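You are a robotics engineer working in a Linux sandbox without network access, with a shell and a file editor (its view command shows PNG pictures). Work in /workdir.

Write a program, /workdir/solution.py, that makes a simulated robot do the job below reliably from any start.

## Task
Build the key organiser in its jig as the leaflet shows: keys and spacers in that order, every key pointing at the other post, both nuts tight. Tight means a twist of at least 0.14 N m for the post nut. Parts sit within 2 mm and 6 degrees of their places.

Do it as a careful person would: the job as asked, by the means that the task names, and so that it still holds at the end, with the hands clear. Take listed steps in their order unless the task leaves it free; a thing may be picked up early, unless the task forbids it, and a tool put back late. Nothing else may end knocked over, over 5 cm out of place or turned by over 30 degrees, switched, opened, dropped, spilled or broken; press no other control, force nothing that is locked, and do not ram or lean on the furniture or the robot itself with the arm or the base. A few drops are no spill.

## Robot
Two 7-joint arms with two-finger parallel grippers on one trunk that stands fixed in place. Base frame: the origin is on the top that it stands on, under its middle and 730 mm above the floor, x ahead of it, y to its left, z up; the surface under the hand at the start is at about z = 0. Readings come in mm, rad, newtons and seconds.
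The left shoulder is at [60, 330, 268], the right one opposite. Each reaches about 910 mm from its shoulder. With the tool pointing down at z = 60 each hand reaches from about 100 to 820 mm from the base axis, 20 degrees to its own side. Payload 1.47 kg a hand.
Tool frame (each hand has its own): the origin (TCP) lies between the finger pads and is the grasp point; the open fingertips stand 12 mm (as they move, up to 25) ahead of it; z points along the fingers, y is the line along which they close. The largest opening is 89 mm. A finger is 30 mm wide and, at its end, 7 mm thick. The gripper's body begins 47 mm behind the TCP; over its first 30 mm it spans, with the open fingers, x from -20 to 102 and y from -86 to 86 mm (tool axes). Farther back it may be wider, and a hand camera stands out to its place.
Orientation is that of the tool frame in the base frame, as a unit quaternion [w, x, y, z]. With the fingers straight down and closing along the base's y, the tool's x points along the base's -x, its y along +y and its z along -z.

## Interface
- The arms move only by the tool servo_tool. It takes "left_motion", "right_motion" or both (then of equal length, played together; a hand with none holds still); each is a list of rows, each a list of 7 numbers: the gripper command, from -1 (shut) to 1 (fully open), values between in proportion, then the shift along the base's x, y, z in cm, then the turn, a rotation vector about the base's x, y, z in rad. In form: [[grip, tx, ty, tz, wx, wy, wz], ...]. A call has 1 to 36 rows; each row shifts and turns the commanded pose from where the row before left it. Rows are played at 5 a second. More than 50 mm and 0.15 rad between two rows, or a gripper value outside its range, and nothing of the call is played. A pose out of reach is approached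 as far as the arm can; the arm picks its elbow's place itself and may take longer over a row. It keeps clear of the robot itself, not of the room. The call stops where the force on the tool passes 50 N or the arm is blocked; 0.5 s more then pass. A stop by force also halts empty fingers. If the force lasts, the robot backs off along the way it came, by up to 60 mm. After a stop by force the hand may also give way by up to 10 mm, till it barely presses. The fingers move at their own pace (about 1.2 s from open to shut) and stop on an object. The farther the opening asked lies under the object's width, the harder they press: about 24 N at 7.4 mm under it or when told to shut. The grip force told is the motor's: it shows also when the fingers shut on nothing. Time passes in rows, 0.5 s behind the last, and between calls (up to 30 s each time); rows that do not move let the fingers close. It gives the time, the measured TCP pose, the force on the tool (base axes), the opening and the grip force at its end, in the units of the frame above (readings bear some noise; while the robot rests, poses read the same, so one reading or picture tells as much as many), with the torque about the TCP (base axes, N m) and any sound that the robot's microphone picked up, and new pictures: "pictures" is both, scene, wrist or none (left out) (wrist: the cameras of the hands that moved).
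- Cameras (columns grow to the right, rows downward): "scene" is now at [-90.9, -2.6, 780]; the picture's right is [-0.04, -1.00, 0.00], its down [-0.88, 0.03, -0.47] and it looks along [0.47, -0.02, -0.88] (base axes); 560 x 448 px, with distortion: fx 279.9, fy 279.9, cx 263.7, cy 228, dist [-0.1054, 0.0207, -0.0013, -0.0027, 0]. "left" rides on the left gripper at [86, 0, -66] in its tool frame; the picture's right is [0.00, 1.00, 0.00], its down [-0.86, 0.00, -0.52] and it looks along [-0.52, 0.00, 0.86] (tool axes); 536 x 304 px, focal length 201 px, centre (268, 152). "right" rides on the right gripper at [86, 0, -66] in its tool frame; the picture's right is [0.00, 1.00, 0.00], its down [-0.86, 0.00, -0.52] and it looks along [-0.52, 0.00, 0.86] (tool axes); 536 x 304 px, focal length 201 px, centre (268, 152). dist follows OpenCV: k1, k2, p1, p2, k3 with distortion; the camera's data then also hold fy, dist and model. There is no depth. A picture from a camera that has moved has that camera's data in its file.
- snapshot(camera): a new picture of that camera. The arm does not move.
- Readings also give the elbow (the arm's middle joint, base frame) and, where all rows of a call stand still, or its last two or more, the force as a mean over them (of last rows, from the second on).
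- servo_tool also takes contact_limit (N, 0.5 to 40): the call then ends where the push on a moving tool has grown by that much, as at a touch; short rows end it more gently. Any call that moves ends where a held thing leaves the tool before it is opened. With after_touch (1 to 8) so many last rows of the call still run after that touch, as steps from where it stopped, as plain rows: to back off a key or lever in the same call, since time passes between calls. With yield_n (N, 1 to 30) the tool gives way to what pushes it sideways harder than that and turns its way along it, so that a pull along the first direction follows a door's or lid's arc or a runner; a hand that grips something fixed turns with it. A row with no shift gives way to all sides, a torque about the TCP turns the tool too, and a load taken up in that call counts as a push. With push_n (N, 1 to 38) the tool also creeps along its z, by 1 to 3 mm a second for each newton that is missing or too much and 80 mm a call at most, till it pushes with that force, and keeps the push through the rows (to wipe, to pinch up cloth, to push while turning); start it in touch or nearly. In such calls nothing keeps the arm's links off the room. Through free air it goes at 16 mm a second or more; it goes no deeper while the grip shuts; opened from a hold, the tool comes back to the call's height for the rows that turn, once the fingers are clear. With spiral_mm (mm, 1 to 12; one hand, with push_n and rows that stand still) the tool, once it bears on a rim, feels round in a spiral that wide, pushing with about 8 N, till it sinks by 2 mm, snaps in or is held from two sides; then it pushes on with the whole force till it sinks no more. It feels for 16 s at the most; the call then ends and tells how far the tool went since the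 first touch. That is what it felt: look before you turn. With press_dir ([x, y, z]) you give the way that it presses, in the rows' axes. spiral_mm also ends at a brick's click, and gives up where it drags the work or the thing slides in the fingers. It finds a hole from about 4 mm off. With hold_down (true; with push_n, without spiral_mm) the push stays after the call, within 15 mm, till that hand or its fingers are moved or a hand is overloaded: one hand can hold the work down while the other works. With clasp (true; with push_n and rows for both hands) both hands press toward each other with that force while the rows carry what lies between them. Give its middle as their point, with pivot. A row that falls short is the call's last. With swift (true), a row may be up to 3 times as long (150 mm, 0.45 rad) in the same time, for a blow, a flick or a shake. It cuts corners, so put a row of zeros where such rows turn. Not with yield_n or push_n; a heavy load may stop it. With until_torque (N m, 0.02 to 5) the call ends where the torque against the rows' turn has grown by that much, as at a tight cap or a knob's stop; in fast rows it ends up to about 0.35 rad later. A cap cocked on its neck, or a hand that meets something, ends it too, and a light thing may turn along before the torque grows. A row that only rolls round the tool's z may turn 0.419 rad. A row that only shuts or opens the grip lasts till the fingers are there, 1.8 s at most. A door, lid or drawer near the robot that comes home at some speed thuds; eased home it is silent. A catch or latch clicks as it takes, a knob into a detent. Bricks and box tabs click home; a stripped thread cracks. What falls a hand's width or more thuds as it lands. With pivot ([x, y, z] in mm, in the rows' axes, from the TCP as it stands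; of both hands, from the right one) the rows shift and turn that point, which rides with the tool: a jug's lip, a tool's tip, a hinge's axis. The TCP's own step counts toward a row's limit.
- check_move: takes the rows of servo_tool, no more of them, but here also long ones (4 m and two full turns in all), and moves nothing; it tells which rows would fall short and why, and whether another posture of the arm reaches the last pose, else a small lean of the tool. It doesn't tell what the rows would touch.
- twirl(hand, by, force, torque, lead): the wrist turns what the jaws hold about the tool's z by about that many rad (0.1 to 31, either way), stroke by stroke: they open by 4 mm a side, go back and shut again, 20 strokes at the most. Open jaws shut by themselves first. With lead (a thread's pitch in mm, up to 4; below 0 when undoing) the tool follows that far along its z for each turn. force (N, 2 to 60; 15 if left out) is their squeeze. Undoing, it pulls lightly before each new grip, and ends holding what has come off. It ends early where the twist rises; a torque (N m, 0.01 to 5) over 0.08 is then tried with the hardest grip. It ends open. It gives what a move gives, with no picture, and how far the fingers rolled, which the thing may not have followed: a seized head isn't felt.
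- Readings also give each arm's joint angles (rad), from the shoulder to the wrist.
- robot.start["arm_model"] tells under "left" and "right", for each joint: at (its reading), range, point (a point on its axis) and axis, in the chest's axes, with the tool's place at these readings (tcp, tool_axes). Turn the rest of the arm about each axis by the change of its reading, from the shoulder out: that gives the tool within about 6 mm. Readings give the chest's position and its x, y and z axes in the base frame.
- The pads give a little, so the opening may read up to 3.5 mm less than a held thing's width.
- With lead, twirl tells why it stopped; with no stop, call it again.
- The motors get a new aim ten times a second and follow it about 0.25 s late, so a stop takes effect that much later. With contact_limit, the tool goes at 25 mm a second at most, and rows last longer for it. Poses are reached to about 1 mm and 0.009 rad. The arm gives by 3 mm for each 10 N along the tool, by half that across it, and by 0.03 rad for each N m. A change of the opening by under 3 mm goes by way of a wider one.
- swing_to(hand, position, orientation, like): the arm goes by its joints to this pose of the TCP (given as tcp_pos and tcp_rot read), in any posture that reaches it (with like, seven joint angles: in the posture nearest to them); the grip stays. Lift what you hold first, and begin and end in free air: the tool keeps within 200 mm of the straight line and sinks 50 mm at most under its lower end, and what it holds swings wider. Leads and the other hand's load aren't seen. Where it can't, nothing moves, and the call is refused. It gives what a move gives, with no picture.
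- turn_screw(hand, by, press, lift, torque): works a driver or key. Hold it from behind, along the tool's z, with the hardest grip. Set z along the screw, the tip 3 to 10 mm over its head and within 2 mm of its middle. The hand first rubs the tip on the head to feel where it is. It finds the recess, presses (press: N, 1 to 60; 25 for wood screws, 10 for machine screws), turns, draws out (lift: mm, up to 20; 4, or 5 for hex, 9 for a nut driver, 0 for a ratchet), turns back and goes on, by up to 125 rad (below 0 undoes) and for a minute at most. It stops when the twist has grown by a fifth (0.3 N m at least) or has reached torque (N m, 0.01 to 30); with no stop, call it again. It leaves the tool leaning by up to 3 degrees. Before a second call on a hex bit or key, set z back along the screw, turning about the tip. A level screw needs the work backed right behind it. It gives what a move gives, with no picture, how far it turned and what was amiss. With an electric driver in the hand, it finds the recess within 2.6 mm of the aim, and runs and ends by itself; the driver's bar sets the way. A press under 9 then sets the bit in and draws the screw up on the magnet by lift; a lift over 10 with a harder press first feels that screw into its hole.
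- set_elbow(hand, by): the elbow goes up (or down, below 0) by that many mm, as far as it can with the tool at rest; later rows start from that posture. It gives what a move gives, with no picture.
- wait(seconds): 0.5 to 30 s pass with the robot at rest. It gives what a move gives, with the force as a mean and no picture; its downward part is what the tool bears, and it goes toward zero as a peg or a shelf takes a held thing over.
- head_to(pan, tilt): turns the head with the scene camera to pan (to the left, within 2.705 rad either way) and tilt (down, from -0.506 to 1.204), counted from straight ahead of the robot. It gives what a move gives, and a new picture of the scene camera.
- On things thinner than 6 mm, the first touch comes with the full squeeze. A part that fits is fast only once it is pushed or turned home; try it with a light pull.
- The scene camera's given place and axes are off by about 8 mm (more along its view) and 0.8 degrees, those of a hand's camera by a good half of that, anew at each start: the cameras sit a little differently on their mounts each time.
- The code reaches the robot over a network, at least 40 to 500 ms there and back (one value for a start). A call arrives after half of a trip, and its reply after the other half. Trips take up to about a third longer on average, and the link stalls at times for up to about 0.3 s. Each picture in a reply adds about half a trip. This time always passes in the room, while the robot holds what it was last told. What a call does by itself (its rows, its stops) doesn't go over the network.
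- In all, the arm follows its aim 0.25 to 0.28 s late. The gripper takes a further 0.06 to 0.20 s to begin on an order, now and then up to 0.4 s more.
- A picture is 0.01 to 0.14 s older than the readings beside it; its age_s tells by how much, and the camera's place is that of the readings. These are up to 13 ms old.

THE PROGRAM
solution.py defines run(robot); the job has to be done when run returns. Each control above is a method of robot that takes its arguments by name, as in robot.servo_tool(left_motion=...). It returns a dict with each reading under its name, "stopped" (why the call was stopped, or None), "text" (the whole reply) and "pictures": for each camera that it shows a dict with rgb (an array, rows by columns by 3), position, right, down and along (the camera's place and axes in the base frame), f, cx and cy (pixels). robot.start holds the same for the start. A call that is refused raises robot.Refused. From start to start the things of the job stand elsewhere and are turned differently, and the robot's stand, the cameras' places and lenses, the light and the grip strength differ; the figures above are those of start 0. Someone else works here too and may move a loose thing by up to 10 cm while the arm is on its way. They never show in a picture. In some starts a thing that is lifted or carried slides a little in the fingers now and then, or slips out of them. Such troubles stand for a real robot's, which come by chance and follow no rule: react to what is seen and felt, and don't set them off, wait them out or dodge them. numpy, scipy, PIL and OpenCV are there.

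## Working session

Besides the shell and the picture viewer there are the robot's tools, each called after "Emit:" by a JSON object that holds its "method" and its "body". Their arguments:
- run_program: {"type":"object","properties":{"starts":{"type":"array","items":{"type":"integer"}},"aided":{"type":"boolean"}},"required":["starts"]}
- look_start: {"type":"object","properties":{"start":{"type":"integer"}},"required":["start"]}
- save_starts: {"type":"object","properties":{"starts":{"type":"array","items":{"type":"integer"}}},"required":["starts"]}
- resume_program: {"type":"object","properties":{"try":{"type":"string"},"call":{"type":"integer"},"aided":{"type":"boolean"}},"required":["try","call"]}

Start 0 reads:
time: 0.0
left_tcp_pos: [467.5, 250.1, 294.8]
left_tcp_rot: [0.0, 0.0, 1.0, 0.0]
left_force: [-0.2, -0.1, -0.2]
left_ft_torque: [0.01, 0.04, -0.02]
left_grip_width: 88.8
left_finger_force: 0.0
left_joint angles: [1.286, -0.396, -0.932, 2.065, -0.323, 1.333, -2.669]
left_elbow: [77.4, 423.3, 550.3]
right_tcp_pos: [353.8, -168.0, 347.6]
right_tcp_rot: [0.0, 0.0, 1.0, 0.0]
right_force: [0.1, 0.0, 0.6]
right_ft_torque: [-0.01, 0.01, -0.02]
right_grip_width: 88.9
right_finger_force: 0.1
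right_joint angles: [1.098, -0.546, -0.435, 2.147, -0.222, 1.501, -2.405]
right_elbow: [28.0, -435.8, 544.5]
chest position: [-0.1, 0.0, 268.0]
chest axes: [[1.0, 0.0, 0.0], [0.0, 1.0, 0.0], [0.0, 0.0, 1.0]]
head pan, tilt: [-0.038, 1.082]
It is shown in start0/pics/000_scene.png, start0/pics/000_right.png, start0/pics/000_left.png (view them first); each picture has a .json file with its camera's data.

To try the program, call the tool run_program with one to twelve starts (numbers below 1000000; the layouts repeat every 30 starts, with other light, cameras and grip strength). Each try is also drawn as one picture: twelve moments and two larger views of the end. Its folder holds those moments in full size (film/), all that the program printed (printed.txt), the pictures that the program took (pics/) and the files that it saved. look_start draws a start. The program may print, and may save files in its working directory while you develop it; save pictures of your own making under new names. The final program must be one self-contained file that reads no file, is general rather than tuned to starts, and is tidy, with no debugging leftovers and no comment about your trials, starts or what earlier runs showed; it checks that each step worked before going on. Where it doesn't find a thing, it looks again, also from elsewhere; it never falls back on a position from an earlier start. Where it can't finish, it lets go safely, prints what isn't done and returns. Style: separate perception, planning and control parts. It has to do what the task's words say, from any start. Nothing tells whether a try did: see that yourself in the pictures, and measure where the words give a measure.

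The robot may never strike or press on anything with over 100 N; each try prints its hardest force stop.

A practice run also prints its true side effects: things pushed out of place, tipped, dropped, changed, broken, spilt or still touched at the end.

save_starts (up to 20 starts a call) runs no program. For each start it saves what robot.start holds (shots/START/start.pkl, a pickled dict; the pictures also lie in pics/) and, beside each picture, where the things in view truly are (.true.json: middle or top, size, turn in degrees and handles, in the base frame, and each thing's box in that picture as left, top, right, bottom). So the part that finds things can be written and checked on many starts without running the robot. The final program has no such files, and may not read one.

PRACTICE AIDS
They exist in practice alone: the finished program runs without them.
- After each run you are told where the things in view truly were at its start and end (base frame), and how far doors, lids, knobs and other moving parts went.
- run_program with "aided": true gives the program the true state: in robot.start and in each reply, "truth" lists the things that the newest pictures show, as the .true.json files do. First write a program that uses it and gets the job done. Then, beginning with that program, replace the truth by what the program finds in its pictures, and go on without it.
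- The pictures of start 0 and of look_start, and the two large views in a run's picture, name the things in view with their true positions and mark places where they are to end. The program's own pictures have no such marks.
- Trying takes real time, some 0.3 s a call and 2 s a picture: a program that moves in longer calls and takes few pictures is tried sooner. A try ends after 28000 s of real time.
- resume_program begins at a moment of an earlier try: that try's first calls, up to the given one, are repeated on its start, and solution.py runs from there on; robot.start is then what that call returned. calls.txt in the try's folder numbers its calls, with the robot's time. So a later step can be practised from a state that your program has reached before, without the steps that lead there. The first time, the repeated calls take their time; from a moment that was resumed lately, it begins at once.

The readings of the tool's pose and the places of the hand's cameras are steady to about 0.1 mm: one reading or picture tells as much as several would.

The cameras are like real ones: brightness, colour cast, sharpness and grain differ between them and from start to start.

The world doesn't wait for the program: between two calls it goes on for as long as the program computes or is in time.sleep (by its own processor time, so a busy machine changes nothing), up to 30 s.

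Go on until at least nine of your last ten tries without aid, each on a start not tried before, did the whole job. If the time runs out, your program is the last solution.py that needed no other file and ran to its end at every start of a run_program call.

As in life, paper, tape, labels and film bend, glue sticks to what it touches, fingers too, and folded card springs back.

```bash
cd /workdir; ls -laR . | head -50; cat start0/pics/*.json
```

```text
.:
total 16
drwxr-xr-x  4 agent agent 4096 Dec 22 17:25 .
drwxr-xr-x 22 root  root  4096 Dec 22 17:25 ..
drwxr-xr-x  2 agent agent 4096 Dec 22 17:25 pics
drwxr-xr-x  3 agent agent 4096 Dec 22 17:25 start0

./pics:
total 8
drwxr-xr-x 2 agent agent 4096 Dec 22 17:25 .
drwxr-xr-x 4 agent agent 4096 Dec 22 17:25 ..

./start0:
total 12
drwxr-xr-x 3 agent agent 4096 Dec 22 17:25 .
drwxr-xr-x 4 agent agent 4096 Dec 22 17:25 ..
drwxr-xr-x 2 agent agent 4096 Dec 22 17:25 pics

./start0/pics:
total 748
drwxr-xr-x 2 agent agent   4096 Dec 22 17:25 .
drwxr-xr-x 3 agent agent   4096 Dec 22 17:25 ..
-rw-r--r-- 1 agent agent    192 Jan  1  1970 000_left.json
-rw-r--r-- 1 agent agent 202295 Jan  1  1970 000_left.png
-rw-r--r-- 1 agent agent    195 Jan  1  1970 000_right.json
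-rw-r--r-- 1 agent agent 212863 Jan  1  1970 000_right.png
-rw-r--r-- 1 agent agent    275 Jan  1  1970 000_scene.json
-rw-r--r-- 1 agent agent 324547 Jan  1  1970 000_scene.png
{"position": [381.2, 249.8, 360.5], "right": [-0.0005, 1.0, -0.0013], "down": [0.8566, 0.0012, 0.516], "along": [0.516, -0.0009, -0.8566], "f": 200.7, "cx": 268.0, "cy": 152.0, "age_s": 0.049}{"position": [267.3, -168.0, 414.4], "right": [-0.0002, 1.0, -0.0015], "down": [0.8565, 0.0009, 0.5161], "along": [0.5161, -0.0011, -0.8565], "f": 200.7, "cx": 268.0, "cy": 152.0, "age_s": 0.041}{"position": [-90.9, -2.6, 780.0], "right": [-0.0381, -0.9993, 0.0], "down": [-0.8826, 0.0336, -0.4689], "along": [0.4686, -0.0179, -0.8832], "f": 279.9, "cx": 263.7, "cy": 228.0, "fy": 279.9, "dist": [-0.1054, 0.0207, -0.0013, -0.0027, 0], "model": "radial", "age_s": 0.025}
```

View /workdir/start0/pics/000_scene.png

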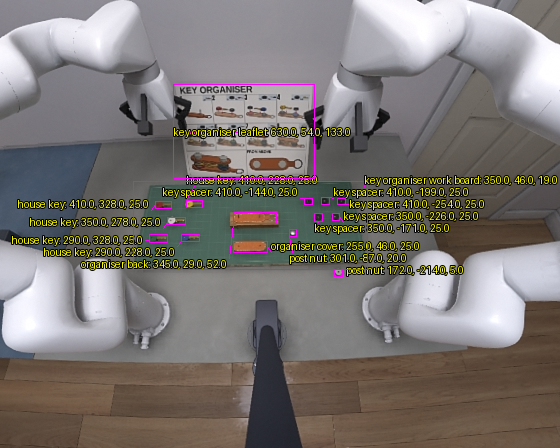

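View /workdir/start0/pics/000_right.png

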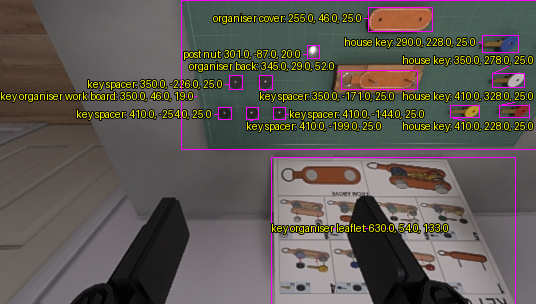

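View /workdir/start0/pics/000_left.png

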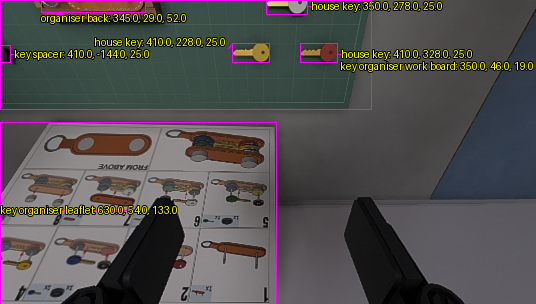

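Emit:
{"method": "save_starts", "body": {"starts": [0,1,2,3,4,5,6,7,8,9,10,11,12,13,14,15,16,17,18,19]}}

```text
shots/0: start.pkl, pics/000_scene.true.json, pics/000_right.true.json, pics/000_left.true.json
shots/1: start.pkl, pics/000_scene.true.json, pics/000_right.true.json, pics/000_left.true.json
shots/2: start.pkl, pics/000_scene.true.json, pics/000_right.true.json, pics/000_left.true.json
shots/3: start.pkl, pics/000_scene.true.json, pics/000_right.true.json, pics/000_left.true.json
shots/4: start.pkl, pics/000_scene.true.json, pics/000_right.true.json, pics/000_left.true.json
shots/5: start.pkl, pics/000_scene.true.json, pics/000_right.true.json, pics/000_left.true.json
shots/6: start.pkl, pics/000_scene.true.json, pics/000_right.true.json, pics/000_left.true.json
shots/7: start.pkl, pics/000_scene.true.json, pics/000_right.true.json, pics/000_left.true.json
shots/8: start.pkl, pics/000_scene.true.json, pics/000_right.true.json, pics/000_left.true.json
shots/9: start.pkl, pics/000_scene.true.json, pics/000_right.true.json, pics/000_left.true.json
shots/10: start.pkl, pics/000_scene.true.json, pics/000_right.true.json, pics/000_left.true.json
shots/11: start.pkl, pics/000_scene.true.json, pics/000_right.true.json, pics/000_left.true.json
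shots/12: start.pkl, pics/000_scene.true.json, pics/000_right.true.json, pics/000_left.true.json
shots/13: start.pkl, pics/000_scene.true.json, pics/000_right.true.json, pics/000_left.true.json
shots/14: start.pkl, pics/000_scene.true.json, pics/000_right.true.json, pics/000_left.true.json
shots/15: start.pkl, pics/000_scene.true.json, pics/000_right.true.json, pics/000_left.true.json
shots/16: start.pkl, pics/000_scene.true.json, pics/000_right.true.json, pics/000_left.true.json
shots/17: start.pkl, pics/000_scene.true.json, pics/000_right.true.json, pics/000_left.true.json
shots/18: start.pkl, pics/000_scene.true.json, pics/000_right.true.json, pics/000_left.true.json
shots/19: start.pkl, pics/000_scene.true.json, pics/000_right.true.json, pics/000_left.true.json
```

Emit:
{"method": "look_start", "body": {"start": 1}}

```text
time: 0.0
left_tcp_pos: [378.9, 98.6, 293.3]
left_tcp_rot: [0.0, 0.0, 1.0, 0.0]
left_force: [-0.4, -1.0, -0.4]
left_ft_torque: [-0.02, 0.01, 0.01]
left_grip_width: 88.8
left_finger_force: 0.0
left_joint angles: [0.859, -0.293, -0.202, 2.147, -0.061, 1.283, -2.459]
left_elbow: [46.0, 363.4, 564.1]
right_tcp_pos: [416.6, -201.7, 316.2]
right_tcp_rot: [0.001, 0.0, 1.0, 0.0]
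right_force: [-0.6, 0.0, 0.1]
right_ft_torque: [0.01, 0.0, 0.01]
right_grip_width: 88.8
right_finger_force: 0.2
right_joint angles: [1.405, -0.559, -0.82, 2.112, -0.401, 1.443, -2.421]
right_elbow: [75.7, -456.0, 536.9]
chest position: [-0.2, 0.0, 267.9]
chest axes: [[1.0, 0.0004, 0.0], [-0.0004, 1.0, 0.0], [0.0, 0.0, 1.0]]
head pan, tilt: [-0.047, 1.127]
pictures: runs/002_start1/pics/000_scene.png, runs/002_start1/pics/000_right.png, runs/002_start1/pics/000_left.png
```

```bash
cd /workdir; nproc; free -g; python3 -c "import sys,numpy,scipy,cv2,PIL; print(sys.version,numpy.__version__,scipy.__version__,cv2.__version__,PIL.__version__)"; pip list 2>/dev/null | head -50
```

```text
2
               total        used        free      shared  buff/cache   available
Mem:               3           0           3           0           0           3
Swap:              0           0           0
3.13.15 (main, Aug  5 2026, 12:25:43) [GCC 15.3.0] 2.3.5 1.16.1 4.12.0 12.3.0
```

```bash
cd /workdir; ls shots/0 shots/0/pics; cat shots/0/pics/000_scene.true.json; echo; python3 -c "
import pickle
s=pickle.load(open('shots/0/start.pkl','rb'))
for k,v in s.items():
    if k=='pictures':
        for c,p in v.items(): print(c,{a:(b if a!='rgb' else b.shape) for a,b in p.items()})
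    else: print(k,repr(v))
"
```

```text
shots/0:
pics
start.pkl

shots/0/pics:
000_left.json
000_left.png
000_left.true.json
000_right.json
000_right.png
000_right.true.json
000_scene.json
000_scene.png
000_scene.true.json
{"time_s": 0.0, "things": [{"name": "house key", "centre": [410.0, 328.0, 25.0], "size": [55.0, 25.0, 4.0], "yaw": -90.0, "tilt": 0, "foot_top_z": [23.0, 27.0], "box": [155, 201, 171, 208]}, {"name": "key spacer", "centre": [410.0, -144.0, 25.0], "size": [24.0, 23.0, 4.0], "yaw": -90.0, "tilt": 0, "foot_top_z": [23.0, 27.0], "box": [304, 198, 312, 204]}, {"name": "house key", "centre": [290.0, 228.0, 25.0], "size": [55.0, 25.0, 4.0], "yaw": -90.0, "tilt": 0, "foot_top_z": [23.0, 27.0], "box": [181, 234, 199, 241]}, {"name": "key spacer", "centre": [410.0, -199.0, 25.0], "size": [24.0, 23.0, 4.0], "yaw": -90.0, "tilt": 0, "foot_top_z": [23.0, 27.0], "box": [321, 197, 329, 204]}, {"name": "house key", "centre": [410.0, 228.0, 25.0], "size": [55.0, 25.0, 4.0], "yaw": -90.0, "tilt": 0, "foot_top_z": [23.0, 27.0], "box": [186, 200, 202, 207]}, {"name": "key spacer", "centre": [410.0, -254.0, 25.0], "size": [24.0, 23.0, 4.0], "yaw": -90.0, "tilt": 0, "foot_top_z": [23.0, 27.0], "box": [337, 198, 345, 204]}, {"name": "house key", "centre": [290.0, 328.0, 25.0], "size": [55.0, 25.0, 4.0], "yaw": -90.0, "tilt": 0, "foot_top_z": [23.0, 27.0], "box": [149, 234, 167, 242]}, {"name": "key spacer", "centre": [350.0, -171.0, 25.0], "size": [24.0, 23.0, 4.0], "yaw": -90.0, "tilt": 0, "foot_top_z": [23.0, 27.0], "box": [314, 213, 322, 221]}, {"name": "house key", "centre": [350.0, 278.0, 25.0], "size": [55.0, 25.0, 4.0], "yaw": -90.0, "tilt": 0, "foot_top_z": [23.0, 27.0], "box": [167, 217, 185, 224]}, {"name": "key spacer", "centre": [350.0, -226.0, 25.0], "size": [24.0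, 23.0, 4.0], "yaw": -90.0, "tilt": 0, "foot_top_z": [23.0, 27.0], "box": [332, 213, 339, 220]}, {"name": "organiser cover", "centre": [255.0, 46.0, 25.0], "size": [100.0, 32.0, 4.0], "yaw": -90.0, "tilt": 0, "foot_top_z": [23.0, 27.0], "box": [233, 241, 267, 252]}, {"name": "post nut", "centre": [301.0, -87.0, 20.0], "size": [20.0, 19.0, 10.0], "yaw": -14.0, "tilt": 0, "foot_top_z": [15.0, 25.0], "box": [289, 229, 296, 236]}, {"name": "post nut", "centre": [172.0, -214.0, 5.0], "size": [20.0, 19.0, 10.0], "yaw": -161.0, "tilt": 180, "foot_top_z": [0.0, 10.0], "box": [334, 269, 342, 276]}, {"name": "key organiser leaflet", "centre": [630.0, 54.0, 133.0], "size": [420.0, 193.0, 265.0], "yaw": -91.0, "tilt": 0, "foot_top_z": [0.0, 265.0], "box": [173, 84, 314, 178]}, {"name": "organiser back", "centre": [345.0, 29.0, 52.0], "size": [134.0, 32.0, 35.0], "yaw": -90.0, "tilt": 0, "foot_top_z": [34.0, 69.0], "box": [233, 212, 276, 223]}, {"name": "key organiser work board", "centre": [350.0, 46.0, 19.0], "size": [700.0, 300.0, 38.0], "yaw": -90.0, "tilt": 0, "foot_top_z": [0.0, 39.0], "box": [133, 181, 367, 269]}]}
stopped None
text 'time: 0.0\nleft_tcp_pos: [467.5, 250.1, 294.8]\nleft_tcp_rot: [0.0, 0.0, 1.0, 0.0]\nleft_force: [-0.2, -0.1, -0.2]\nleft_ft_torque: [0.01, 0.04, -0.02]\nleft_grip_width: 88.8\nleft_finger_force: 0.0\nleft_joint angles: [1.286, -0.396, -0.932, 2.065, -0.323, 1.333, -2.669]\nleft_elbow: [77.4, 423.3, 550.3]\nright_tcp_pos: [353.8, -168.0, 347.6]\nright_tcp_rot: [0.0, 0.0, 1.0, 0.0]\nright_force: [0.1, 0.0, 0.6]\nright_ft_torque: [-0.01, 0.01, -0.02]\nright_grip_width: 88.9\nright_finger_force: 0.1\nright_joint angles: [1.098, -0.546, -0.435, 2.147, -0.222, 1.501, -2.405]\nright_elbow: [28.0, -435.8, 544.5]\nchest position: [-0.1, 0.0, 268.0]\nchest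 axes: [[1.0, 0.0, 0.0], [0.0, 1.0, 0.0], [0.0, 0.0, 1.0]]\nhead pan, tilt: [-0.038, 1.082]'
time 0.0
left_tcp_pos [467.5, 250.1, 294.8]
left_tcp_rot [0.0, 0.0, 1.0, 0.0]
left_force [-0.2, -0.1, -0.2]
left_ft_torque [0.01, 0.04, -0.02]
left_grip_width 88.8
left_finger_force 0.0
left_joint angles [1.286, -0.396, -0.932, 2.065, -0.323, 1.333, -2.669]
left_elbow [77.4, 423.3, 550.3]
right_tcp_pos [353.8, -168.0, 347.6]
right_tcp_rot [0.0, 0.0, 1.0, 0.0]
right_force [0.1, 0.0, 0.6]
right_ft_torque [-0.01, 0.01, -0.02]
right_grip_width 88.9
right_finger_force 0.1
right_joint angles [1.098, -0.546, -0.435, 2.147, -0.222, 1.501, -2.405]
right_elbow [28.0, -435.8, 544.5]
chest position [-0.1, 0.0, 268.0]
chest axes [[1.0, 0.0, 0.0], [0.0, 1.0, 0.0], [0.0, 0.0, 1.0]]
head pan, tilt [-0.038, 1.082]
scene {'position': array([-90.9,  -2.6, 780. ]), 'right': array([-0.0381, -0.9993,  0.    ]), 'down': array([-0.8826,  0.0336, -0.4689]), 'along': array([ 0.4686, -0.0179, -0.8832]), 'f': 279.9, 'cx': 263.7, 'cy': 228.0, 'fy': 279.9, 'dist': array([-0.1054,  0.0207, -0.0013, -0.0027,  0.    ]), 'model': 'radial', 'age_s': 0.025, 'rgb': (448, 560, 3)}
right {'position': array([ 267.3, -168. ,  414.4]), 'right': array([-2.0e-04,  1.0e+00, -1.5e-03]), 'down': array([0.8565, 0.0009, 0.5161]), 'along': array([ 0.5161, -0.0011, -0.8565]), 'f': 200.7, 'cx': 268.0, 'cy': 152.0, 'age_s': 0.041, 'rgb': (304, 536, 3)}
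left {'position': array([381.2, 249.8, 360.5]), 'right': array([-5.0e-04,  1.0e+00, -1.3e-03]), 'down': array([0.8566, 0.0012, 0.516 ]), 'along': array([ 0.516 , -0.0009, -0.8566]), 'f': 200.7, 'cx': 268.0, 'cy': 152.0, 'age_s': 0.049, 'rgb': (304, 536, 3)}
arm_model {'left': {'at': [1.28683, -0.39532, -0.93113, 2.06403, -0.32358, 1.33413, -2.66861], 'range': [[-3.05433, 3.05433], [-2.02458, 2.05949], [-3.05433, 3.05433], [-0.05236, 3.15905], [-3.05433, 3.05433], [-1.65806, 3.10669], [-3.05433, 3.05433]], 'point': [[60.0, 330.0, 0.0], [60.0, 330.0, 0.0], [28.4, 438.3, 270.4], [76.9, 422.4, 282.5], [399.9, 284.8, 273.6], [399.9, 284.8, 273.6], [467.5, 250.2, 176.6]], 'axis': [[0.0, 0.0, -1.0], [0.96, 0.2801, 0.0], [0.1079, -0.3698, -0.9228], [0.3655, 0.878, -0.309], [-0.8654, 0.4428, 0.2344], [0.4555, 0.8902, 0.0], [0.0, 0.0, 1.0]], 'slides': [False, False, False, False, False, False, False], 'tcp': [467.6, 250.2, 26.8], 'tool_axes': [[-1.0, -0.0001, 0.0], [-0.0001, 1.0, 0.0], [0.0, 0.0, -1.0]]}, 'right': {'at': [1.09729, -0.54664, -0.43424, 2.14728, -0.22131, 1.50046, -2.40559], 'range': [[-3.05433, 3.05433], [-2.02458, 2.05949], [-3.05433, 3.05433], [-0.05236, 3.15905], [-3.05433, 3.05433], [-1.65806, 3.10669], [-3.05433, 3.05433]], 'point': [[60.0, -330.0, 0.0], [60.0, -330.0, 0.0], [-9.5, -465.6, 250.3], [28.8, -439.4, 275.1], [297.3, -219.1, 326.5], [297.3, -219.1, 326.5], [353.7, -168.1, 229.5]], 'axis': [[0.0, 0.0, 1.0], [-0.89, 0.456, 0.0], [-0.237, -0.4627, 0.8542], [-0.6436, 0.7335, 0.2187], [0.7393, 0.6697, -0.0702], [-0.6713, 0.7412, -0.0003], [0.0002, -0.0002, -1.0]], 'slides': [False, False, False, False, False, False, False], 'tcp': [353.7, -168.1, 79.7], 'tool_axes': [[-1.0, 0.0, -0.0002], [0.0, 1.0, -0.0002], [0.0002, -0.0002, -1.0]]}}
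```

Emit:
{"method": "save_starts", "body": {"starts": [20,21,22,23,24,25,26,27,28,29]}}

```text
shots/20: start.pkl, pics/000_scene.true.json, pics/000_right.true.json, pics/000_left.true.json
shots/21: start.pkl, pics/000_scene.true.json, pics/000_right.true.json, pics/000_left.true.json
shots/22: start.pkl, pics/000_scene.true.json, pics/000_right.true.json, pics/000_left.true.json
shots/23: start.pkl, pics/000_scene.true.json, pics/000_right.true.json, pics/000_left.true.json
shots/24: start.pkl, pics/000_scene.true.json, pics/000_right.true.json, pics/000_left.true.json
shots/25: start.pkl, pics/000_scene.true.json, pics/000_right.true.json, pics/000_left.true.json
shots/26: start.pkl, pics/000_scene.true.json, pics/000_right.true.json, pics/000_left.true.json
shots/27: start.pkl, pics/000_scene.true.json, pics/000_right.true.json, pics/000_left.true.json
shots/28: start.pkl, pics/000_scene.true.json, pics/000_right.true.json, pics/000_left.true.json
shots/29: start.pkl, pics/000_scene.true.json, pics/000_right.true.json, pics/000_left.true.json
```

```bash
cd /workdir; python3 - <<'E'
import json
for s in range(30):
    t=json.load(open(f'shots/{s}/pics/000_scene.true.json'))['things']
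    print('--',s)
    for n in ['key organiser work board','organiser back','organiser cover','key organiser leaflet','post nut','house key','key spacer']:
        L=[x for x in t if x['name']==n]
        print('  ',n[-10:],[(tuple(int(v) for v in x['centre']),int(x['yaw']),x['tilt']) for x in L], set(tuple(x['size']) for x in L))
    o=[x for x in t if x['name'] not in ['key organiser work board','organiser back','organiser cover','key organiser leaflet','post nut','house key','key spacer']]
    if o: print('   OTHER',o)
E
```

```text
-- 0
   work board [((350, 46, 19), -90, 0)] {(700.0, 300.0, 38.0)}
   niser back [((345, 29, 52), -90, 0)] {(134.0, 32.0, 35.0)}
   iser cover [((255, 46, 25), -90, 0)] {(100.0, 32.0, 4.0)}
   er leaflet [((630, 54, 133), -91, 0)] {(420.0, 193.0, 265.0)}
   post nut [((301, -87, 20), -14, 0), ((172, -214, 5), -161, 180)] {(20.0, 19.0, 10.0)}
   house key [((410, 328, 25), -90, 0), ((290, 228, 25), -90, 0), ((410, 228, 25), -90, 0), ((290, 328, 25), -90, 0), ((350, 278, 25), -90, 0)] {(55.0, 25.0, 4.0)}
   key spacer [((410, -144, 25), -90, 0), ((410, -199, 25), -90, 0), ((410, -254, 25), -90, 0), ((350, -171, 25), -90, 0), ((350, -226, 25), -90, 0)] {(24.0, 23.0, 4.0)}
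-- 1
   work board [((300, -4, 19), -90, 0)] {(700.0, 300.0, 38.0)}
   niser back [((295, -21, 52), -90, 0)] {(134.0, 32.0, 35.0)}
   iser cover [((205, -4, 25), -90, 0)] {(100.0, 32.0, 4.0)}
   er leaflet [((567, 87, 133), -89, 0)] {(420.0, 193.0, 265.0)}
   post nut [((134, -178, 5), -109, 0), ((262, -238, 20), 75, 0)] {(20.0, 19.0, 10.0)}
   house key [((360, 278, 25), -90, 0), ((240, 178, 25), -90, 0), ((360, 178, 25), -90, 0), ((240, 278, 25), -90, 0), ((300, 228, 25), -90, 0)] {(55.0, 25.0, 4.0)}
   key spacer [((360, -194, 25), -90, 0), ((360, -249, 25), -90, 0), ((360, -304, 25), -90, 0), ((300, -221, 25), -90, 0), ((300, -276, 25), -90, 0)] {(24.0, 23.0, 4.0)}
-- 2
   work board [((350, 46, 19), -90, 0)] {(700.0, 300.0, 38.0)}
   niser back [((345, 29, 52), -90, 0)] {(134.0, 32.0, 35.0)}
   iser cover [((255, 46, 25), -90, 0)] {(100.0, 32.0, 4.0)}
   er leaflet [((625, 8, 133), -89, 0)] {(420.0, 193.0, 265.0)}
   post nut [((160, -153, 5), -165, 0), ((194, -224, 10), 90, 90)] {(20.0, 19.0, 10.0)}
   house key [((410, 328, 25), -90, 0), ((290, 228, 25), -90, 0), ((410, 228, 25), -90, 0), ((290, 328, 25), -90, 0), ((350, 278, 25), -90, 0)] {(55.0, 25.0, 4.0)}
   key spacer [((410, -144, 25), -90, 0), ((410, -199, 25), -90, 0), ((410, -254, 25), -90, 0), ((350, -171, 25), -90, 0), ((350, -226, 25), -90, 0)] {(24.0, 23.0, 4.0)}
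-- 3
   work board [((300, -54, 19), -90, 0)] {(700.0, 300.0, 38.0)}
   niser back [((295, -71, 52), -90, 0)] {(134.0, 32.0, 35.0)}
   iser cover [((205, -54, 25), -90, 0)] {(100.0, 32.0, 4.0)}
   er leaflet [((573, -28, 133), -93, 0)] {(420.0, 193.0, 265.0)}
   post nut [((167, -258, 20), 41, 0), ((186, -296, 20), -82, 0)] {(20.0, 19.0, 10.0)}
   house key [((360, 228, 25), -90, 0), ((240, 128, 25), -90, 0), ((360, 128, 25), -90, 0), ((240, 228, 25), -90, 0), ((300, 178, 25), -90, 0)] {(55.0, 25.0, 4.0)}
   key spacer [((360, -244, 25), -90, 0), ((360, -299, 25), -90, 0), ((360, -354, 25), -90, 0), ((300, -271, 25), -90, 0), ((300, -326, 25), -90, 0)] {(24.0, 23.0, 4.0)}
-- 4
   work board [((350, 46, 19), -90, 0)] {(700.0, 300.0, 38.0)}
   niser back [((345, 29, 52), -90, 0)] {(134.0, 32.0, 35.0)}
   iser cover [((255, 46, 25), -90, 0)] {(100.0, 32.0, 4.0)}
   er leaflet [((630, 64, 133), -92, 0)] {(420.0, 193.0, 265.0)}
   post nut [((261, -98, 20), -76, 0), ((182, -195, 5), 153, 0)] {(20.0, 19.0, 10.0)}
   house key [((410, 328, 25), -90, 0), ((290, 228, 25), -90, 0), ((410, 228, 25), -90, 0), ((290, 328, 25), -90, 0), ((350, 278, 25), -90, 0)] {(55.0, 25.0, 4.0)}
   key spacer [((410, -144, 25), -90, 0), ((410, -199, 25), -90, 0), ((410, -254, 25), -90, 0), ((350, -171, 25), -90, 0), ((350, -226, 25), -90, 0)] {(24.0, 23.0, 4.0)}
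-- 5
   work board [((300, -4, 19), -90, 0)] {(700.0, 300.0, 38.0)}
   niser back [((295, -21, 52), -90, 0)] {(134.0, 32.0, 35.0)}
   iser cover [((205, -4, 25), -90, 0)] {(100.0, 32.0, 4.0)}
   er leaflet [((578, 34, 133), -91, 0)] {(420.0, 193.0, 265.0)}
   post nut [((139, -193, 5), 29, 0), ((191, -280, 20), -115, 0)] {(20.0, 19.0, 10.0)}
   house key [((360, 278, 25), -90, 0), ((240, 178, 25), -90, 0), ((360, 178, 25), -90, 0), ((240, 278, 25), -90, 0), ((300, 228, 25), -90, 0)] {(55.0, 25.0, 4.0)}
   key spacer [((360, -194, 25), -90, 0), ((360, -249, 25), -90, 0), ((360, -304, 25), -90, 0), ((300, -221, 25), -90, 0), ((300, -276, 25), -90, 0)] {(24.0, 23.0, 4.0)}
-- 6
   work board [((350, -104, 19), -90, 0)] {(700.0, 300.0, 38.0)}
   niser back [((345, -121, 52), -90, 0)] {(134.0, 32.0, 35.0)}
   iser cover [((255, -104, 25), -90, 0)] {(100.0, 32.0, 4.0)}
   er leaflet [((629, -83, 133), -90, 0)] {(420.0, 193.0, 265.0)}
   post nut [((190, -302, 5), -41, 0), ((242, -356, 20), 58, 0)] {(20.0, 19.0, 10.0)}
   house key [((410, 178, 25), -90, 0), ((290, 78, 25), -90, 0), ((410, 78, 25), -90, 0), ((290, 178, 25), -90, 0), ((350, 128, 25), -90, 0)] {(55.0, 25.0, 4.0)}
   key spacer [((410, -294, 25), -90, 0), ((410, -349, 25), -90, 0), ((410, -404, 25), -90, 0), ((350, -321, 25), -90, 0), ((350, -376, 25), -90, 0)] {(24.0, 23.0, 4.0)}
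-- 7
   work board [((350, 46, 19), -90, 0)] {(700.0, 300.0, 38.0)}
   niser back [((345, 29, 52), -90, 0)] {(134.0, 32.0, 35.0)}
   iser cover [((255, 46, 25), -90, 0)] {(100.0, 32.0, 4.0)}
   er leaflet [((629, 33, 133), -89, 0)] {(420.0, 193.0, 265.0)}
   post nut [((187, -96, 5), -175, 0), ((189, -200, 5), 178, 0)] {(20.0, 19.0, 10.0)}
   house key [((410, 328, 25), -90, 0), ((290, 228, 25), -90, 0), ((410, 228, 25), -90, 0), ((290, 328, 25), -90, 0), ((350, 278, 25), -90, 0)] {(55.0, 25.0, 4.0)}
   key spacer [((410, -144, 25), -90, 0), ((410, -199, 25), -90, 0), ((410, -254, 25), -90, 0), ((350, -171, 25), -90, 0), ((350, -226, 25), -90, 0)] {(24.0, 23.0, 4.0)}
-- 8
   work board [((350, -104, 19), -90, 0)] {(700.0, 300.0, 38.0)}
   niser back [((345, -121, 52), -90, 0)] {(134.0, 32.0, 35.0)}
   iser cover [((255, -104, 25), -90, 0)] {(100.0, 32.0, 4.0)}
   er leaflet [((625, -104, 133), -90, 0)] {(420.0, 193.0, 265.0)}
   post nut [((299, -321, 20), -56, 0), ((297, -373, 20), 30, 0)] {(20.0, 19.0, 10.0)}
   house key [((410, 178, 25), -90, 0), ((290, 78, 25), -90, 0), ((410, 78, 25), -90, 0), ((290, 178, 25), -90, 0), ((350, 128, 25), -90, 0)] {(55.0, 25.0, 4.0)}
   key spacer [((410, -294, 25), -90, 0), ((410, -349, 25), -90, 0), ((410, -404, 25), -90, 0), ((350, -321, 25), -90, 0), ((350, -376, 25), -90, 0)] {(24.0, 23.0, 4.0)}
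-- 9
   work board [((300, 46, 19), -90, 0)] {(700.0, 300.0, 38.0)}
   niser back [((295, 29, 52), -90, 0)] {(134.0, 32.0, 35.0)}
   iser cover [((205, 46, 25), -90, 0)] {(100.0, 32.0, 4.0)}
   er leaflet [((589, 69, 133), -90, 0)] {(420.0, 193.0, 265.0)}
   post nut [((213, -44, 20), 178, 0), ((263, -218, 20), -109, 0)] {(20.0, 19.0, 10.0)}
   house key [((360, 328, 25), -90, 0), ((240, 228, 25), -90, 0), ((360, 228, 25), -90, 0), ((240, 328, 25), -90, 0), ((300, 278, 25), -90, 0)] {(55.0, 25.0, 4.0)}
   key spacer [((360, -144, 25), -90, 0), ((360, -199, 25), -90, 0), ((360, -254, 25), -90, 0), ((300, -171, 25), -90, 0), ((300, -226, 25), -90, 0)] {(24.0, 23.0, 4.0)}
-- 10
   work board [((300, -4, 19), -90, 0)] {(700.0, 300.0, 38.0)}
   niser back [((295, -21, 52), -90, 0)] {(134.0, 32.0, 35.0)}
   iser cover [((205, -4, 25), -90, 0)] {(100.0, 32.0, 4.0)}
   er leaflet [((583, -87, 133), -91, 0)] {(420.0, 193.0, 265.0)}
   post nut [((133, -221, 5), 122, 0), ((263, -275, 20), 168, 0)] {(20.0, 19.0, 10.0)}
   house key [((360, 278, 25), -90, 0), ((240, 178, 25), -90, 0), ((360, 178, 25), -90, 0), ((240, 278, 25), -90, 0), ((300, 228, 25), -90, 0)] {(55.0, 25.0, 4.0)}
   key spacer [((360, -194, 25), -90, 0), ((360, -249, 25), -90, 0), ((360, -304, 25), -90, 0), ((300, -221, 25), -90, 0), ((300, -276, 25), -90, 0)] {(24.0, 23.0, 4.0)}
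-- 11
   work board [((350, -104, 19), -90, 0)] {(700.0, 300.0, 38.0)}
   niser back [((345, -121, 52), -90, 0)] {(134.0, 32.0, 35.0)}
   iser cover [((255, -104, 25), -90, 0)] {(100.0, 32.0, 4.0)}
   er leaflet [((620, -117, 133), -88, 0)] {(420.0, 193.0, 265.0)}
   post nut [((301, -268, 20), 151, 0), ((201, -339, 20), 166, 0)] {(20.0, 19.0, 10.0)}
   house key [((410, 178, 25), -90, 0), ((290, 78, 25), -90, 0), ((410, 78, 25), -90, 0), ((290, 178, 25), -90, 0), ((350, 128, 25), -90, 0)] {(55.0, 25.0, 4.0)}
   key spacer [((410, -294, 25), -90, 0), ((410, -349, 25), -90, 0), ((410, -404, 25), -90, 0), ((350, -321, 25), -90, 0), ((350, -376, 25), -90, 0)] {(24.0, 23.0, 4.0)}
-- 12
   work board [((300, -54, 19), -90, 0)] {(700.0, 300.0, 38.0)}
   niser back [((295, -71, 52), -90, 0)] {(134.0, 32.0, 35.0)}
   iser cover [((205, -54, 25), -90, 0)] {(100.0, 32.0, 4.0)}
   er leaflet [((576, 27, 133), -92, 0)] {(420.0, 193.0, 265.0)}
   post nut [((152, -269, 20), 161, 0), ((196, -297, 20), -83, 0)] {(20.0, 19.0, 10.0)}
   house key [((360, 228, 25), -90, 0), ((240, 128, 25), -90, 0), ((360, 128, 25), -90, 0), ((240, 228, 25), -90, 0), ((300, 178, 25), -90, 0)] {(55.0, 25.0, 4.0)}
   key spacer [((360, -244, 25), -90, 0), ((360, -299, 25), -90, 0), ((360, -354, 25), -90, 0), ((300, -271, 25), -90, 0), ((300, -326, 25), -90, 0)] {(24.0, 23.0, 4.0)}
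-- 13
   work board [((350, 46, 19), -90, 0)] {(700.0, 300.0, 38.0)}
   niser back [((345, 29, 52), -90, 0)] {(134.0, 32.0, 35.0)}
   iser cover [((255, 46, 25), -90, 0)] {(100.0, 32.0, 4.0)}
   er leaflet [((625, 65, 133), -91, 0)] {(420.0, 193.0, 265.0)}
   post nut [((245, -129, 20), -103, 0), ((187, -228, 10), 89, 90)] {(20.0, 19.0, 10.0)}
   house key [((410, 328, 25), -90, 0), ((290, 228, 25), -90, 0), ((410, 228, 25), -90, 0), ((290, 328, 25), -90, 0), ((350, 278, 25), -90, 0)] {(55.0, 25.0, 4.0)}
   key spacer [((410, -144, 25), -90, 0), ((410, -199, 25), -90, 0), ((410, -254, 25), -90, 0), ((350, -171, 25), -90, 0), ((350, -226, 25), -90, 0)] {(24.0, 23.0, 4.0)}
-- 14
   work board [((300, -4, 19), -90, 0)] {(700.0, 300.0, 38.0)}
   niser back [((295, -21, 52), -90, 0)] {(134.0, 32.0, 35.0)}
   iser cover [((205, -4, 25), -90, 0)] {(100.0, 32.0, 4.0)}
   er leaflet [((569, 72, 133), -91, 0)] {(420.0, 193.0, 265.0)}
   post nut [((114, -168, 10), 89, 90), ((248, -293, 20), 178, 0)] {(20.0, 19.0, 10.0)}
   house key [((360, 278, 25), -90, 0), ((240, 178, 25), -90, 0), ((360, 178, 25), -90, 0), ((240, 278, 25), -90, 0), ((300, 228, 25), -90, 0)] {(55.0, 25.0, 4.0)}
   key spacer [((360, -194, 25), -90, 0), ((360, -249, 25), -90, 0), ((360, -304, 25), -90, 0), ((300, -221, 25), -90, 0), ((300, -276, 25), -90, 0)] {(24.0, 23.0, 4.0)}
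-- 15
   work board [((300, -4, 19), -90, 0)] {(700.0, 300.0, 38.0)}
   niser back [((295, -21, 52), -90, 0)] {(134.0, 32.0, 35.0)}
   iser cover [((205, -4, 25), -90, 0)] {(100.0, 32.0, 4.0)}
   er leaflet [((584, 12, 133), -92, 0)] {(420.0, 193.0, 265.0)}
   post nut [((277, -146, 20), 96, 0), ((152, -244, 20), 62, 0)] {(20.0, 19.0, 10.0)}
   house key [((360, 278, 25), -90, 0), ((240, 178, 25), -90, 0), ((360, 178, 25), -90, 0), ((240, 278, 25), -90, 0), ((300, 228, 25), -90, 0)] {(55.0, 25.0, 4.0)}
   key spacer [((360, -194, 25), -90, 0), ((360, -249, 25), -90, 0), ((360, -304, 25), -90, 0), ((300, -221, 25), -90, 0), ((300, -276, 25), -90, 0)] {(24.0, 23.0, 4.0)}
-- 16
   work board [((300, -4, 19), -90, 0)] {(700.0, 300.0, 38.0)}
   niser back [((295, -21, 52), -90, 0)] {(134.0, 32.0, 35.0)}
   iser cover [((205, -4, 25), -90, 0)] {(100.0, 32.0, 4.0)}
   er leaflet [((574, 34, 133), -90, 0)] {(420.0, 193.0, 265.0)}
   post nut [((249, -174, 20), 45, 0), ((204, -293, 20), -61, 0)] {(20.0, 19.0, 10.0)}
   house key [((360, 278, 25), -90, 0), ((240, 178, 25), -90, 0), ((360, 178, 25), -90, 0), ((240, 278, 25), -90, 0), ((300, 228, 25), -90, 0)] {(55.0, 25.0, 4.0)}
   key spacer [((360, -194, 25), -90, 0), ((360, -249, 25), -90, 0), ((360, -304, 25), -90, 0), ((300, -221, 25), -90, 0), ((300, -276, 25), -90, 0)] {(24.0, 23.0, 4.0)}
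-- 17
   work board [((350, -54, 19), -90, 0)] {(700.0, 300.0, 38.0)}
   niser back [((345, -71, 52), -90, 0)] {(134.0, 32.0, 35.0)}
   iser cover [((255, -54, 25), -90, 0)] {(100.0, 32.0, 4.0)}
   er leaflet [((628, -86, 133), -89, 0)] {(420.0, 193.0, 265.0)}
   post nut [((259, -157, 20), -54, 0), ((236, -306, 20), 45, 0)] {(20.0, 19.0, 10.0)}
   house key [((410, 228, 25), -90, 0), ((290, 128, 25), -90, 0), ((410, 128, 25), -90, 0), ((290, 228, 25), -90, 0), ((350, 178, 25), -90, 0)] {(55.0, 25.0, 4.0)}
   key spacer [((410, -244, 25), -90, 0), ((410, -299, 25), -90, 0), ((410, -354, 25), -90, 0), ((350, -271, 25), -90, 0), ((350, -326, 25), -90, 0)] {(24.0, 23.0, 4.0)}
-- 18
   work board [((300, -54, 19), -90, 0)] {(700.0, 300.0, 38.0)}
   niser back [((295, -71, 52), -90, 0)] {(134.0, 32.0, 35.0)}
   iser cover [((205, -54, 25), -90, 0)] {(100.0, 32.0, 4.0)}
   er leaflet [((576, 17, 133), -91, 0)] {(420.0, 193.0, 265.0)}
   post nut [((283, -169, 20), -8, 0), ((257, -305, 20), 137, 0)] {(20.0, 19.0, 10.0)}
   house key [((360, 228, 25), -90, 0), ((240, 128, 25), -90, 0), ((360, 128, 25), -90, 0), ((240, 228, 25), -90, 0), ((300, 178, 25), -90, 0)] {(55.0, 25.0, 4.0)}
   key spacer [((360, -244, 25), -90, 0), ((360, -299, 25), -90, 0), ((360, -354, 25), -90, 0), ((300, -271, 25), -90, 0), ((300, -326, 25), -90, 0)] {(24.0, 23.0, 4.0)}
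-- 19
   work board [((350, -54, 19), -90, 0)] {(700.0, 300.0, 38.0)}
   niser back [((345, -71, 52), -90, 0)] {(134.0, 32.0, 35.0)}
   iser cover [((255, -54, 25), -90, 0)] {(100.0, 32.0, 4.0)}
   er leaflet [((630, -37, 133), -92, 0)] {(420.0, 193.0, 265.0)}
   post nut [((251, -219, 20), 139, 0), ((177, -292, 5), 8, 0)] {(20.0, 19.0, 10.0)}
   house key [((410, 228, 25), -90, 0), ((290, 128, 25), -90, 0), ((410, 128, 25), -90, 0), ((290, 228, 25), -90, 0), ((350, 178, 25), -90, 0)] {(55.0, 25.0, 4.0)}
   key spacer [((410, -244, 25), -90, 0), ((410, -299, 25), -90, 0), ((410, -354, 25), -90, 0), ((350, -271, 25), -90, 0), ((350, -326, 25), -90, 0)] {(24.0, 23.0, 4.0)}
-- 20
   work board [((350, -54, 19), -90, 0)] {(700.0, 300.0, 38.0)}
   niser back [((345, -71, 52), -90, 0)] {(134.0, 32.0, 35.0)}
   iser cover [((255, -54, 25), -90, 0)] {(100.0, 32.0, 4.0)}
   er leaflet [((625, -100, 133), -90, 0)] {(420.0, 193.0, 265.0)}
   post nut [((332, -221, 20), -106, 0), ((262, -312, 20), -79, 0)] {(20.0, 19.0, 10.0)}
   house key [((410, 228, 25), -90, 0), ((290, 128, 25), -90, 0), ((410, 128, 25), -90, 0), ((290, 228, 25), -90, 0), ((350, 178, 25), -90, 0)] {(55.0, 25.0, 4.0)}
   key spacer [((410, -244, 25), -90, 0), ((410, -299, 25), -90, 0), ((410, -354, 25), -90, 0), ((350, -271, 25), -90, 0), ((350, -326, 25), -90, 0)] {(24.0, 23.0, 4.0)}
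-- 21
   work board [((300, -4, 19), -90, 0)] {(700.0, 300.0, 38.0)}
   niser back [((295, -21, 52), -90, 0)] {(134.0, 32.0, 35.0)}
   iser cover [((205, -4, 25), -90, 0)] {(100.0, 32.0, 4.0)}
   er leaflet [((581, -55, 133), -92, 0)] {(420.0, 193.0, 265.0)}
   post nut [((198, -125, 20), -23, 0), ((211, -241, 20), -180, 0)] {(20.0, 19.0, 10.0)}
   house key [((360, 278, 25), -90, 0), ((240, 178, 25), -90, 0), ((360, 178, 25), -90, 0), ((240, 278, 25), -90, 0), ((300, 228, 25), -90, 0)] {(55.0, 25.0, 4.0)}
   key spacer [((360, -194, 25), -90, 0), ((360, -249, 25), -90, 0), ((360, -304, 25), -90, 0), ((300, -221, 25), -90, 0), ((300, -276, 25), -90, 0)] {(24.0, 23.0, 4.0)}
-- 22
   work board [((300, -4, 19), -90, 0)] {(700.0, 300.0, 38.0)}
   niser back [((295, -21, 52), -90, 0)] {(134.0, 32.0, 35.0)}
   iser cover [((205, -4, 25), -90, 0)] {(100.0, 32.0, 4.0)}
   er leaflet [((574, 6, 133), -90, 0)] {(420.0, 193.0, 265.0)}
   post nut [((259, -189, 20), -131, 0), ((176, -250, 20), -162, 0)] {(20.0, 19.0, 10.0)}
   house key [((360, 278, 25), -90, 0), ((240, 178, 25), -90, 0), ((360, 178, 25), -90, 0), ((240, 278, 25), -90, 0), ((300, 228, 25), -90, 0)] {(55.0, 25.0, 4.0)}
   key spacer [((360, -194, 25), -90, 0), ((360, -249, 25), -90, 0), ((360, -304, 25), -90, 0), ((300, -221, 25), -90, 0), ((300, -276, 25), -90, 0)] {(24.0, 23.0, 4.0)}
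-- 23
   work board [((350, -4, 19), -90, 0)] {(700.0, 300.0, 38.0)}
   niser back [((345, -21, 52), -90, 0)] {(134.0, 32.0, 35.0)}
   iser cover [((255, -4, 25), -90, 0)] {(100.0, 32.0, 4.0)}
   er leaflet [((633, -4, 133), -90, 0)] {(420.0, 193.0, 265.0)}
   post nut [((222, -233, 20), -143, 0), ((207, -297, 20), 33, 0)] {(20.0, 19.0, 10.0)}
   house key [((410, 278, 25), -90, 0), ((290, 178, 25), -90, 0), ((410, 178, 25), -90, 0), ((290, 278, 25), -90, 0), ((350, 228, 25), -90, 0)] {(55.0, 25.0, 4.0)}
   key spacer [((410, -194, 25), -90, 0), ((410, -249, 25), -90, 0), ((410, -304, 25), -90, 0), ((350, -221, 25), -90, 0), ((350, -276, 25), -90, 0)] {(24.0, 23.0, 4.0)}
-- 24
   work board [((350, 46, 19), -90, 0)] {(700.0, 300.0, 38.0)}
   niser back [((345, 29, 52), -90, 0)] {(134.0, 32.0, 35.0)}
   iser cover [((255, 46, 25), -90, 0)] {(100.0, 32.0, 4.0)}
   er leaflet [((628, 61, 133), -92, 0)] {(420.0, 193.0, 265.0)}
   post nut [((177, -91, 5), 102, 0), ((179, -248, 5), -108, 0)] {(20.0, 19.0, 10.0)}
   house key [((410, 328, 25), -90, 0), ((290, 228, 25), -90, 0), ((410, 228, 25), -90, 0), ((290, 328, 25), -90, 0), ((350, 278, 25), -90, 0)] {(55.0, 25.0, 4.0)}
   key spacer [((410, -144, 25), -90, 0), ((410, -199, 25), -90, 0), ((410, -254, 25), -90, 0), ((350, -171, 25), -90, 0), ((350, -226, 25), -90, 0)] {(24.0, 23.0, 4.0)}
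-- 25
   work board [((350, -54, 19), -90, 0)] {(700.0, 300.0, 38.0)}
   niser back [((345, -71, 52), -90, 0)] {(134.0, 32.0, 35.0)}
   iser cover [((255, -54, 25), -90, 0)] {(100.0, 32.0, 4.0)}
   er leaflet [((631, -80, 133), -92, 0)] {(420.0, 193.0, 265.0)}
   post nut [((236, -250, 20), -66, 0), ((167, -292, 5), 67, 180)] {(20.0, 19.0, 10.0)}
   house key [((410, 228, 25), -90, 0), ((290, 128, 25), -90, 0), ((410, 128, 25), -90, 0), ((290, 228, 25), -90, 0), ((350, 178, 25), -90, 0)] {(55.0, 25.0, 4.0)}
   key spacer [((410, -244, 25), -90, 0), ((410, -299, 25), -90, 0), ((410, -354, 25), -90, 0), ((350, -271, 25), -90, 0), ((350, -326, 25), -90, 0)] {(24.0, 23.0, 4.0)}
-- 26
   work board [((350, -104, 19), -90, 0)] {(700.0, 300.0, 38.0)}
   niser back [((345, -121, 52), -90, 0)] {(134.0, 32.0, 35.0)}
   iser cover [((255, -104, 25), -90, 0)] {(100.0, 32.0, 4.0)}
   er leaflet [((633, -139, 133), -88, 0)] {(420.0, 193.0, 265.0)}
   post nut [((213, -294, 20), 12, 0)] {(20.0, 19.0, 10.0)}
   house key [((410, 178, 25), -90, 0), ((290, 78, 25), -90, 0), ((410, 78, 25), -90, 0), ((290, 178, 25), -90, 0), ((350, 128, 25), -90, 0)] {(55.0, 25.0, 4.0)}
   key spacer [((410, -294, 25), -90, 0), ((410, -349, 25), -90, 0), ((410, -404, 25), -90, 0), ((350, -321, 25), -90, 0), ((350, -376, 25), -90, 0)] {(24.0, 23.0, 4.0)}
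-- 27
   work board [((350, 46, 19), -90, 0)] {(700.0, 300.0, 38.0)}
   niser back [((345, 29, 52), -90, 0)] {(134.0, 32.0, 35.0)}
   iser cover [((255, 46, 25), -90, 0)] {(100.0, 32.0, 4.0)}
   er leaflet [((614, 64, 133), -89, 0)] {(420.0, 193.0, 265.0)}
   post nut [((245, -126, 20), 50, 0), ((187, -239, 10), -89, 90)] {(20.0, 19.0, 10.0)}
   house key [((410, 328, 25), -90, 0), ((290, 228, 25), -90, 0), ((410, 228, 25), -90, 0), ((290, 328, 25), -90, 0), ((350, 278, 25), -90, 0)] {(55.0, 25.0, 4.0)}
   key spacer [((410, -144, 25), -90, 0), ((410, -199, 25), -90, 0), ((410, -254, 25), -90, 0), ((350, -171, 25), -90, 0), ((350, -226, 25), -90, 0)] {(24.0, 23.0, 4.0)}
-- 28
   work board [((350, -54, 19), -90, 0)] {(700.0, 300.0, 38.0)}
   niser back [((345, -71, 52), -90, 0)] {(134.0, 32.0, 35.0)}
   iser cover [((255, -54, 25), -90, 0)] {(100.0, 32.0, 4.0)}
   er leaflet [((629, -127, 133), -93, 0)] {(420.0, 193.0, 265.0)}
   post nut [((239, -258, 20), -64, 0), ((182, -300, 5), -34, 0)] {(20.0, 19.0, 10.0)}
   house key [((410, 228, 25), -90, 0), ((290, 128, 25), -90, 0), ((410, 128, 25), -90, 0), ((290, 228, 25), -90, 0), ((350, 178, 25), -90, 0)] {(55.0, 25.0, 4.0)}
   key spacer [((410, -244, 25), -90, 0), ((410, -299, 25), -90, 0), ((410, -354, 25), -90, 0), ((350, -271, 25), -90, 0), ((350, -326, 25), -90, 0)] {(24.0, 23.0, 4.0)}
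-- 29
   work board [((300, -54, 19), -90, 0)] {(700.0, 300.0, 38.0)}
   niser back [((295, -71, 52), -90, 0)] {(134.0, 32.0, 35.0)}
   iser cover [((205, -54, 25), -90, 0)] {(100.0, 32.0, 4.0)}
   er leaflet [((582, -21, 133), -91, 0)] {(420.0, 193.0, 265.0)}
   post nut [((281, -207, 20), -108, 0), ((179, -344, 20), 99, 0)] {(20.0, 19.0, 10.0)}
   house key [((360, 228, 25), -90, 0), ((240, 128, 25), -90, 0), ((360, 128, 25), -90, 0), ((240, 228, 25), -90, 0), ((300, 178, 25), -90, 0)] {(55.0, 25.0, 4.0)}
   key spacer [((360, -244, 25), -90, 0), ((360, -299, 25), -90, 0), ((360, -354, 25), -90, 0), ((300, -271, 25), -90, 0), ((300, -326, 25), -90, 0)] {(24.0, 23.0, 4.0)}
```

```bash
cd /workdir; mkdir -p view; python3 - <<'E'
import pickle, numpy as np, cv2
for g in range(3):
    ims=[]
    for s in range(g*10,g*10+10):
        st=pickle.load(open(f'shots/{s}/start.pkl','rb'))
        im=st['pictures']['scene']['rgb'] if 'pictures' in st else st['scene']['rgb']
        c=im[50:310,100:440]
        c=cv2.resize(c,None,fx=1.45,fy=1.45,interpolation=cv2.INTER_CUBIC)
        cv2.putText(c,str(s),(5,25),0,0.9,(255,0,0),2)
        ims.append(c)
    ims+= [np.zeros_like(ims[0])]*2
    M=np.vstack([np.hstack(ims[i*4:i*4+4]) for i in range(3)])
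    cv2.imwrite(f'view/scenes{g}.png',M[:,:,::-1])
E
```

```text
(no output)
```

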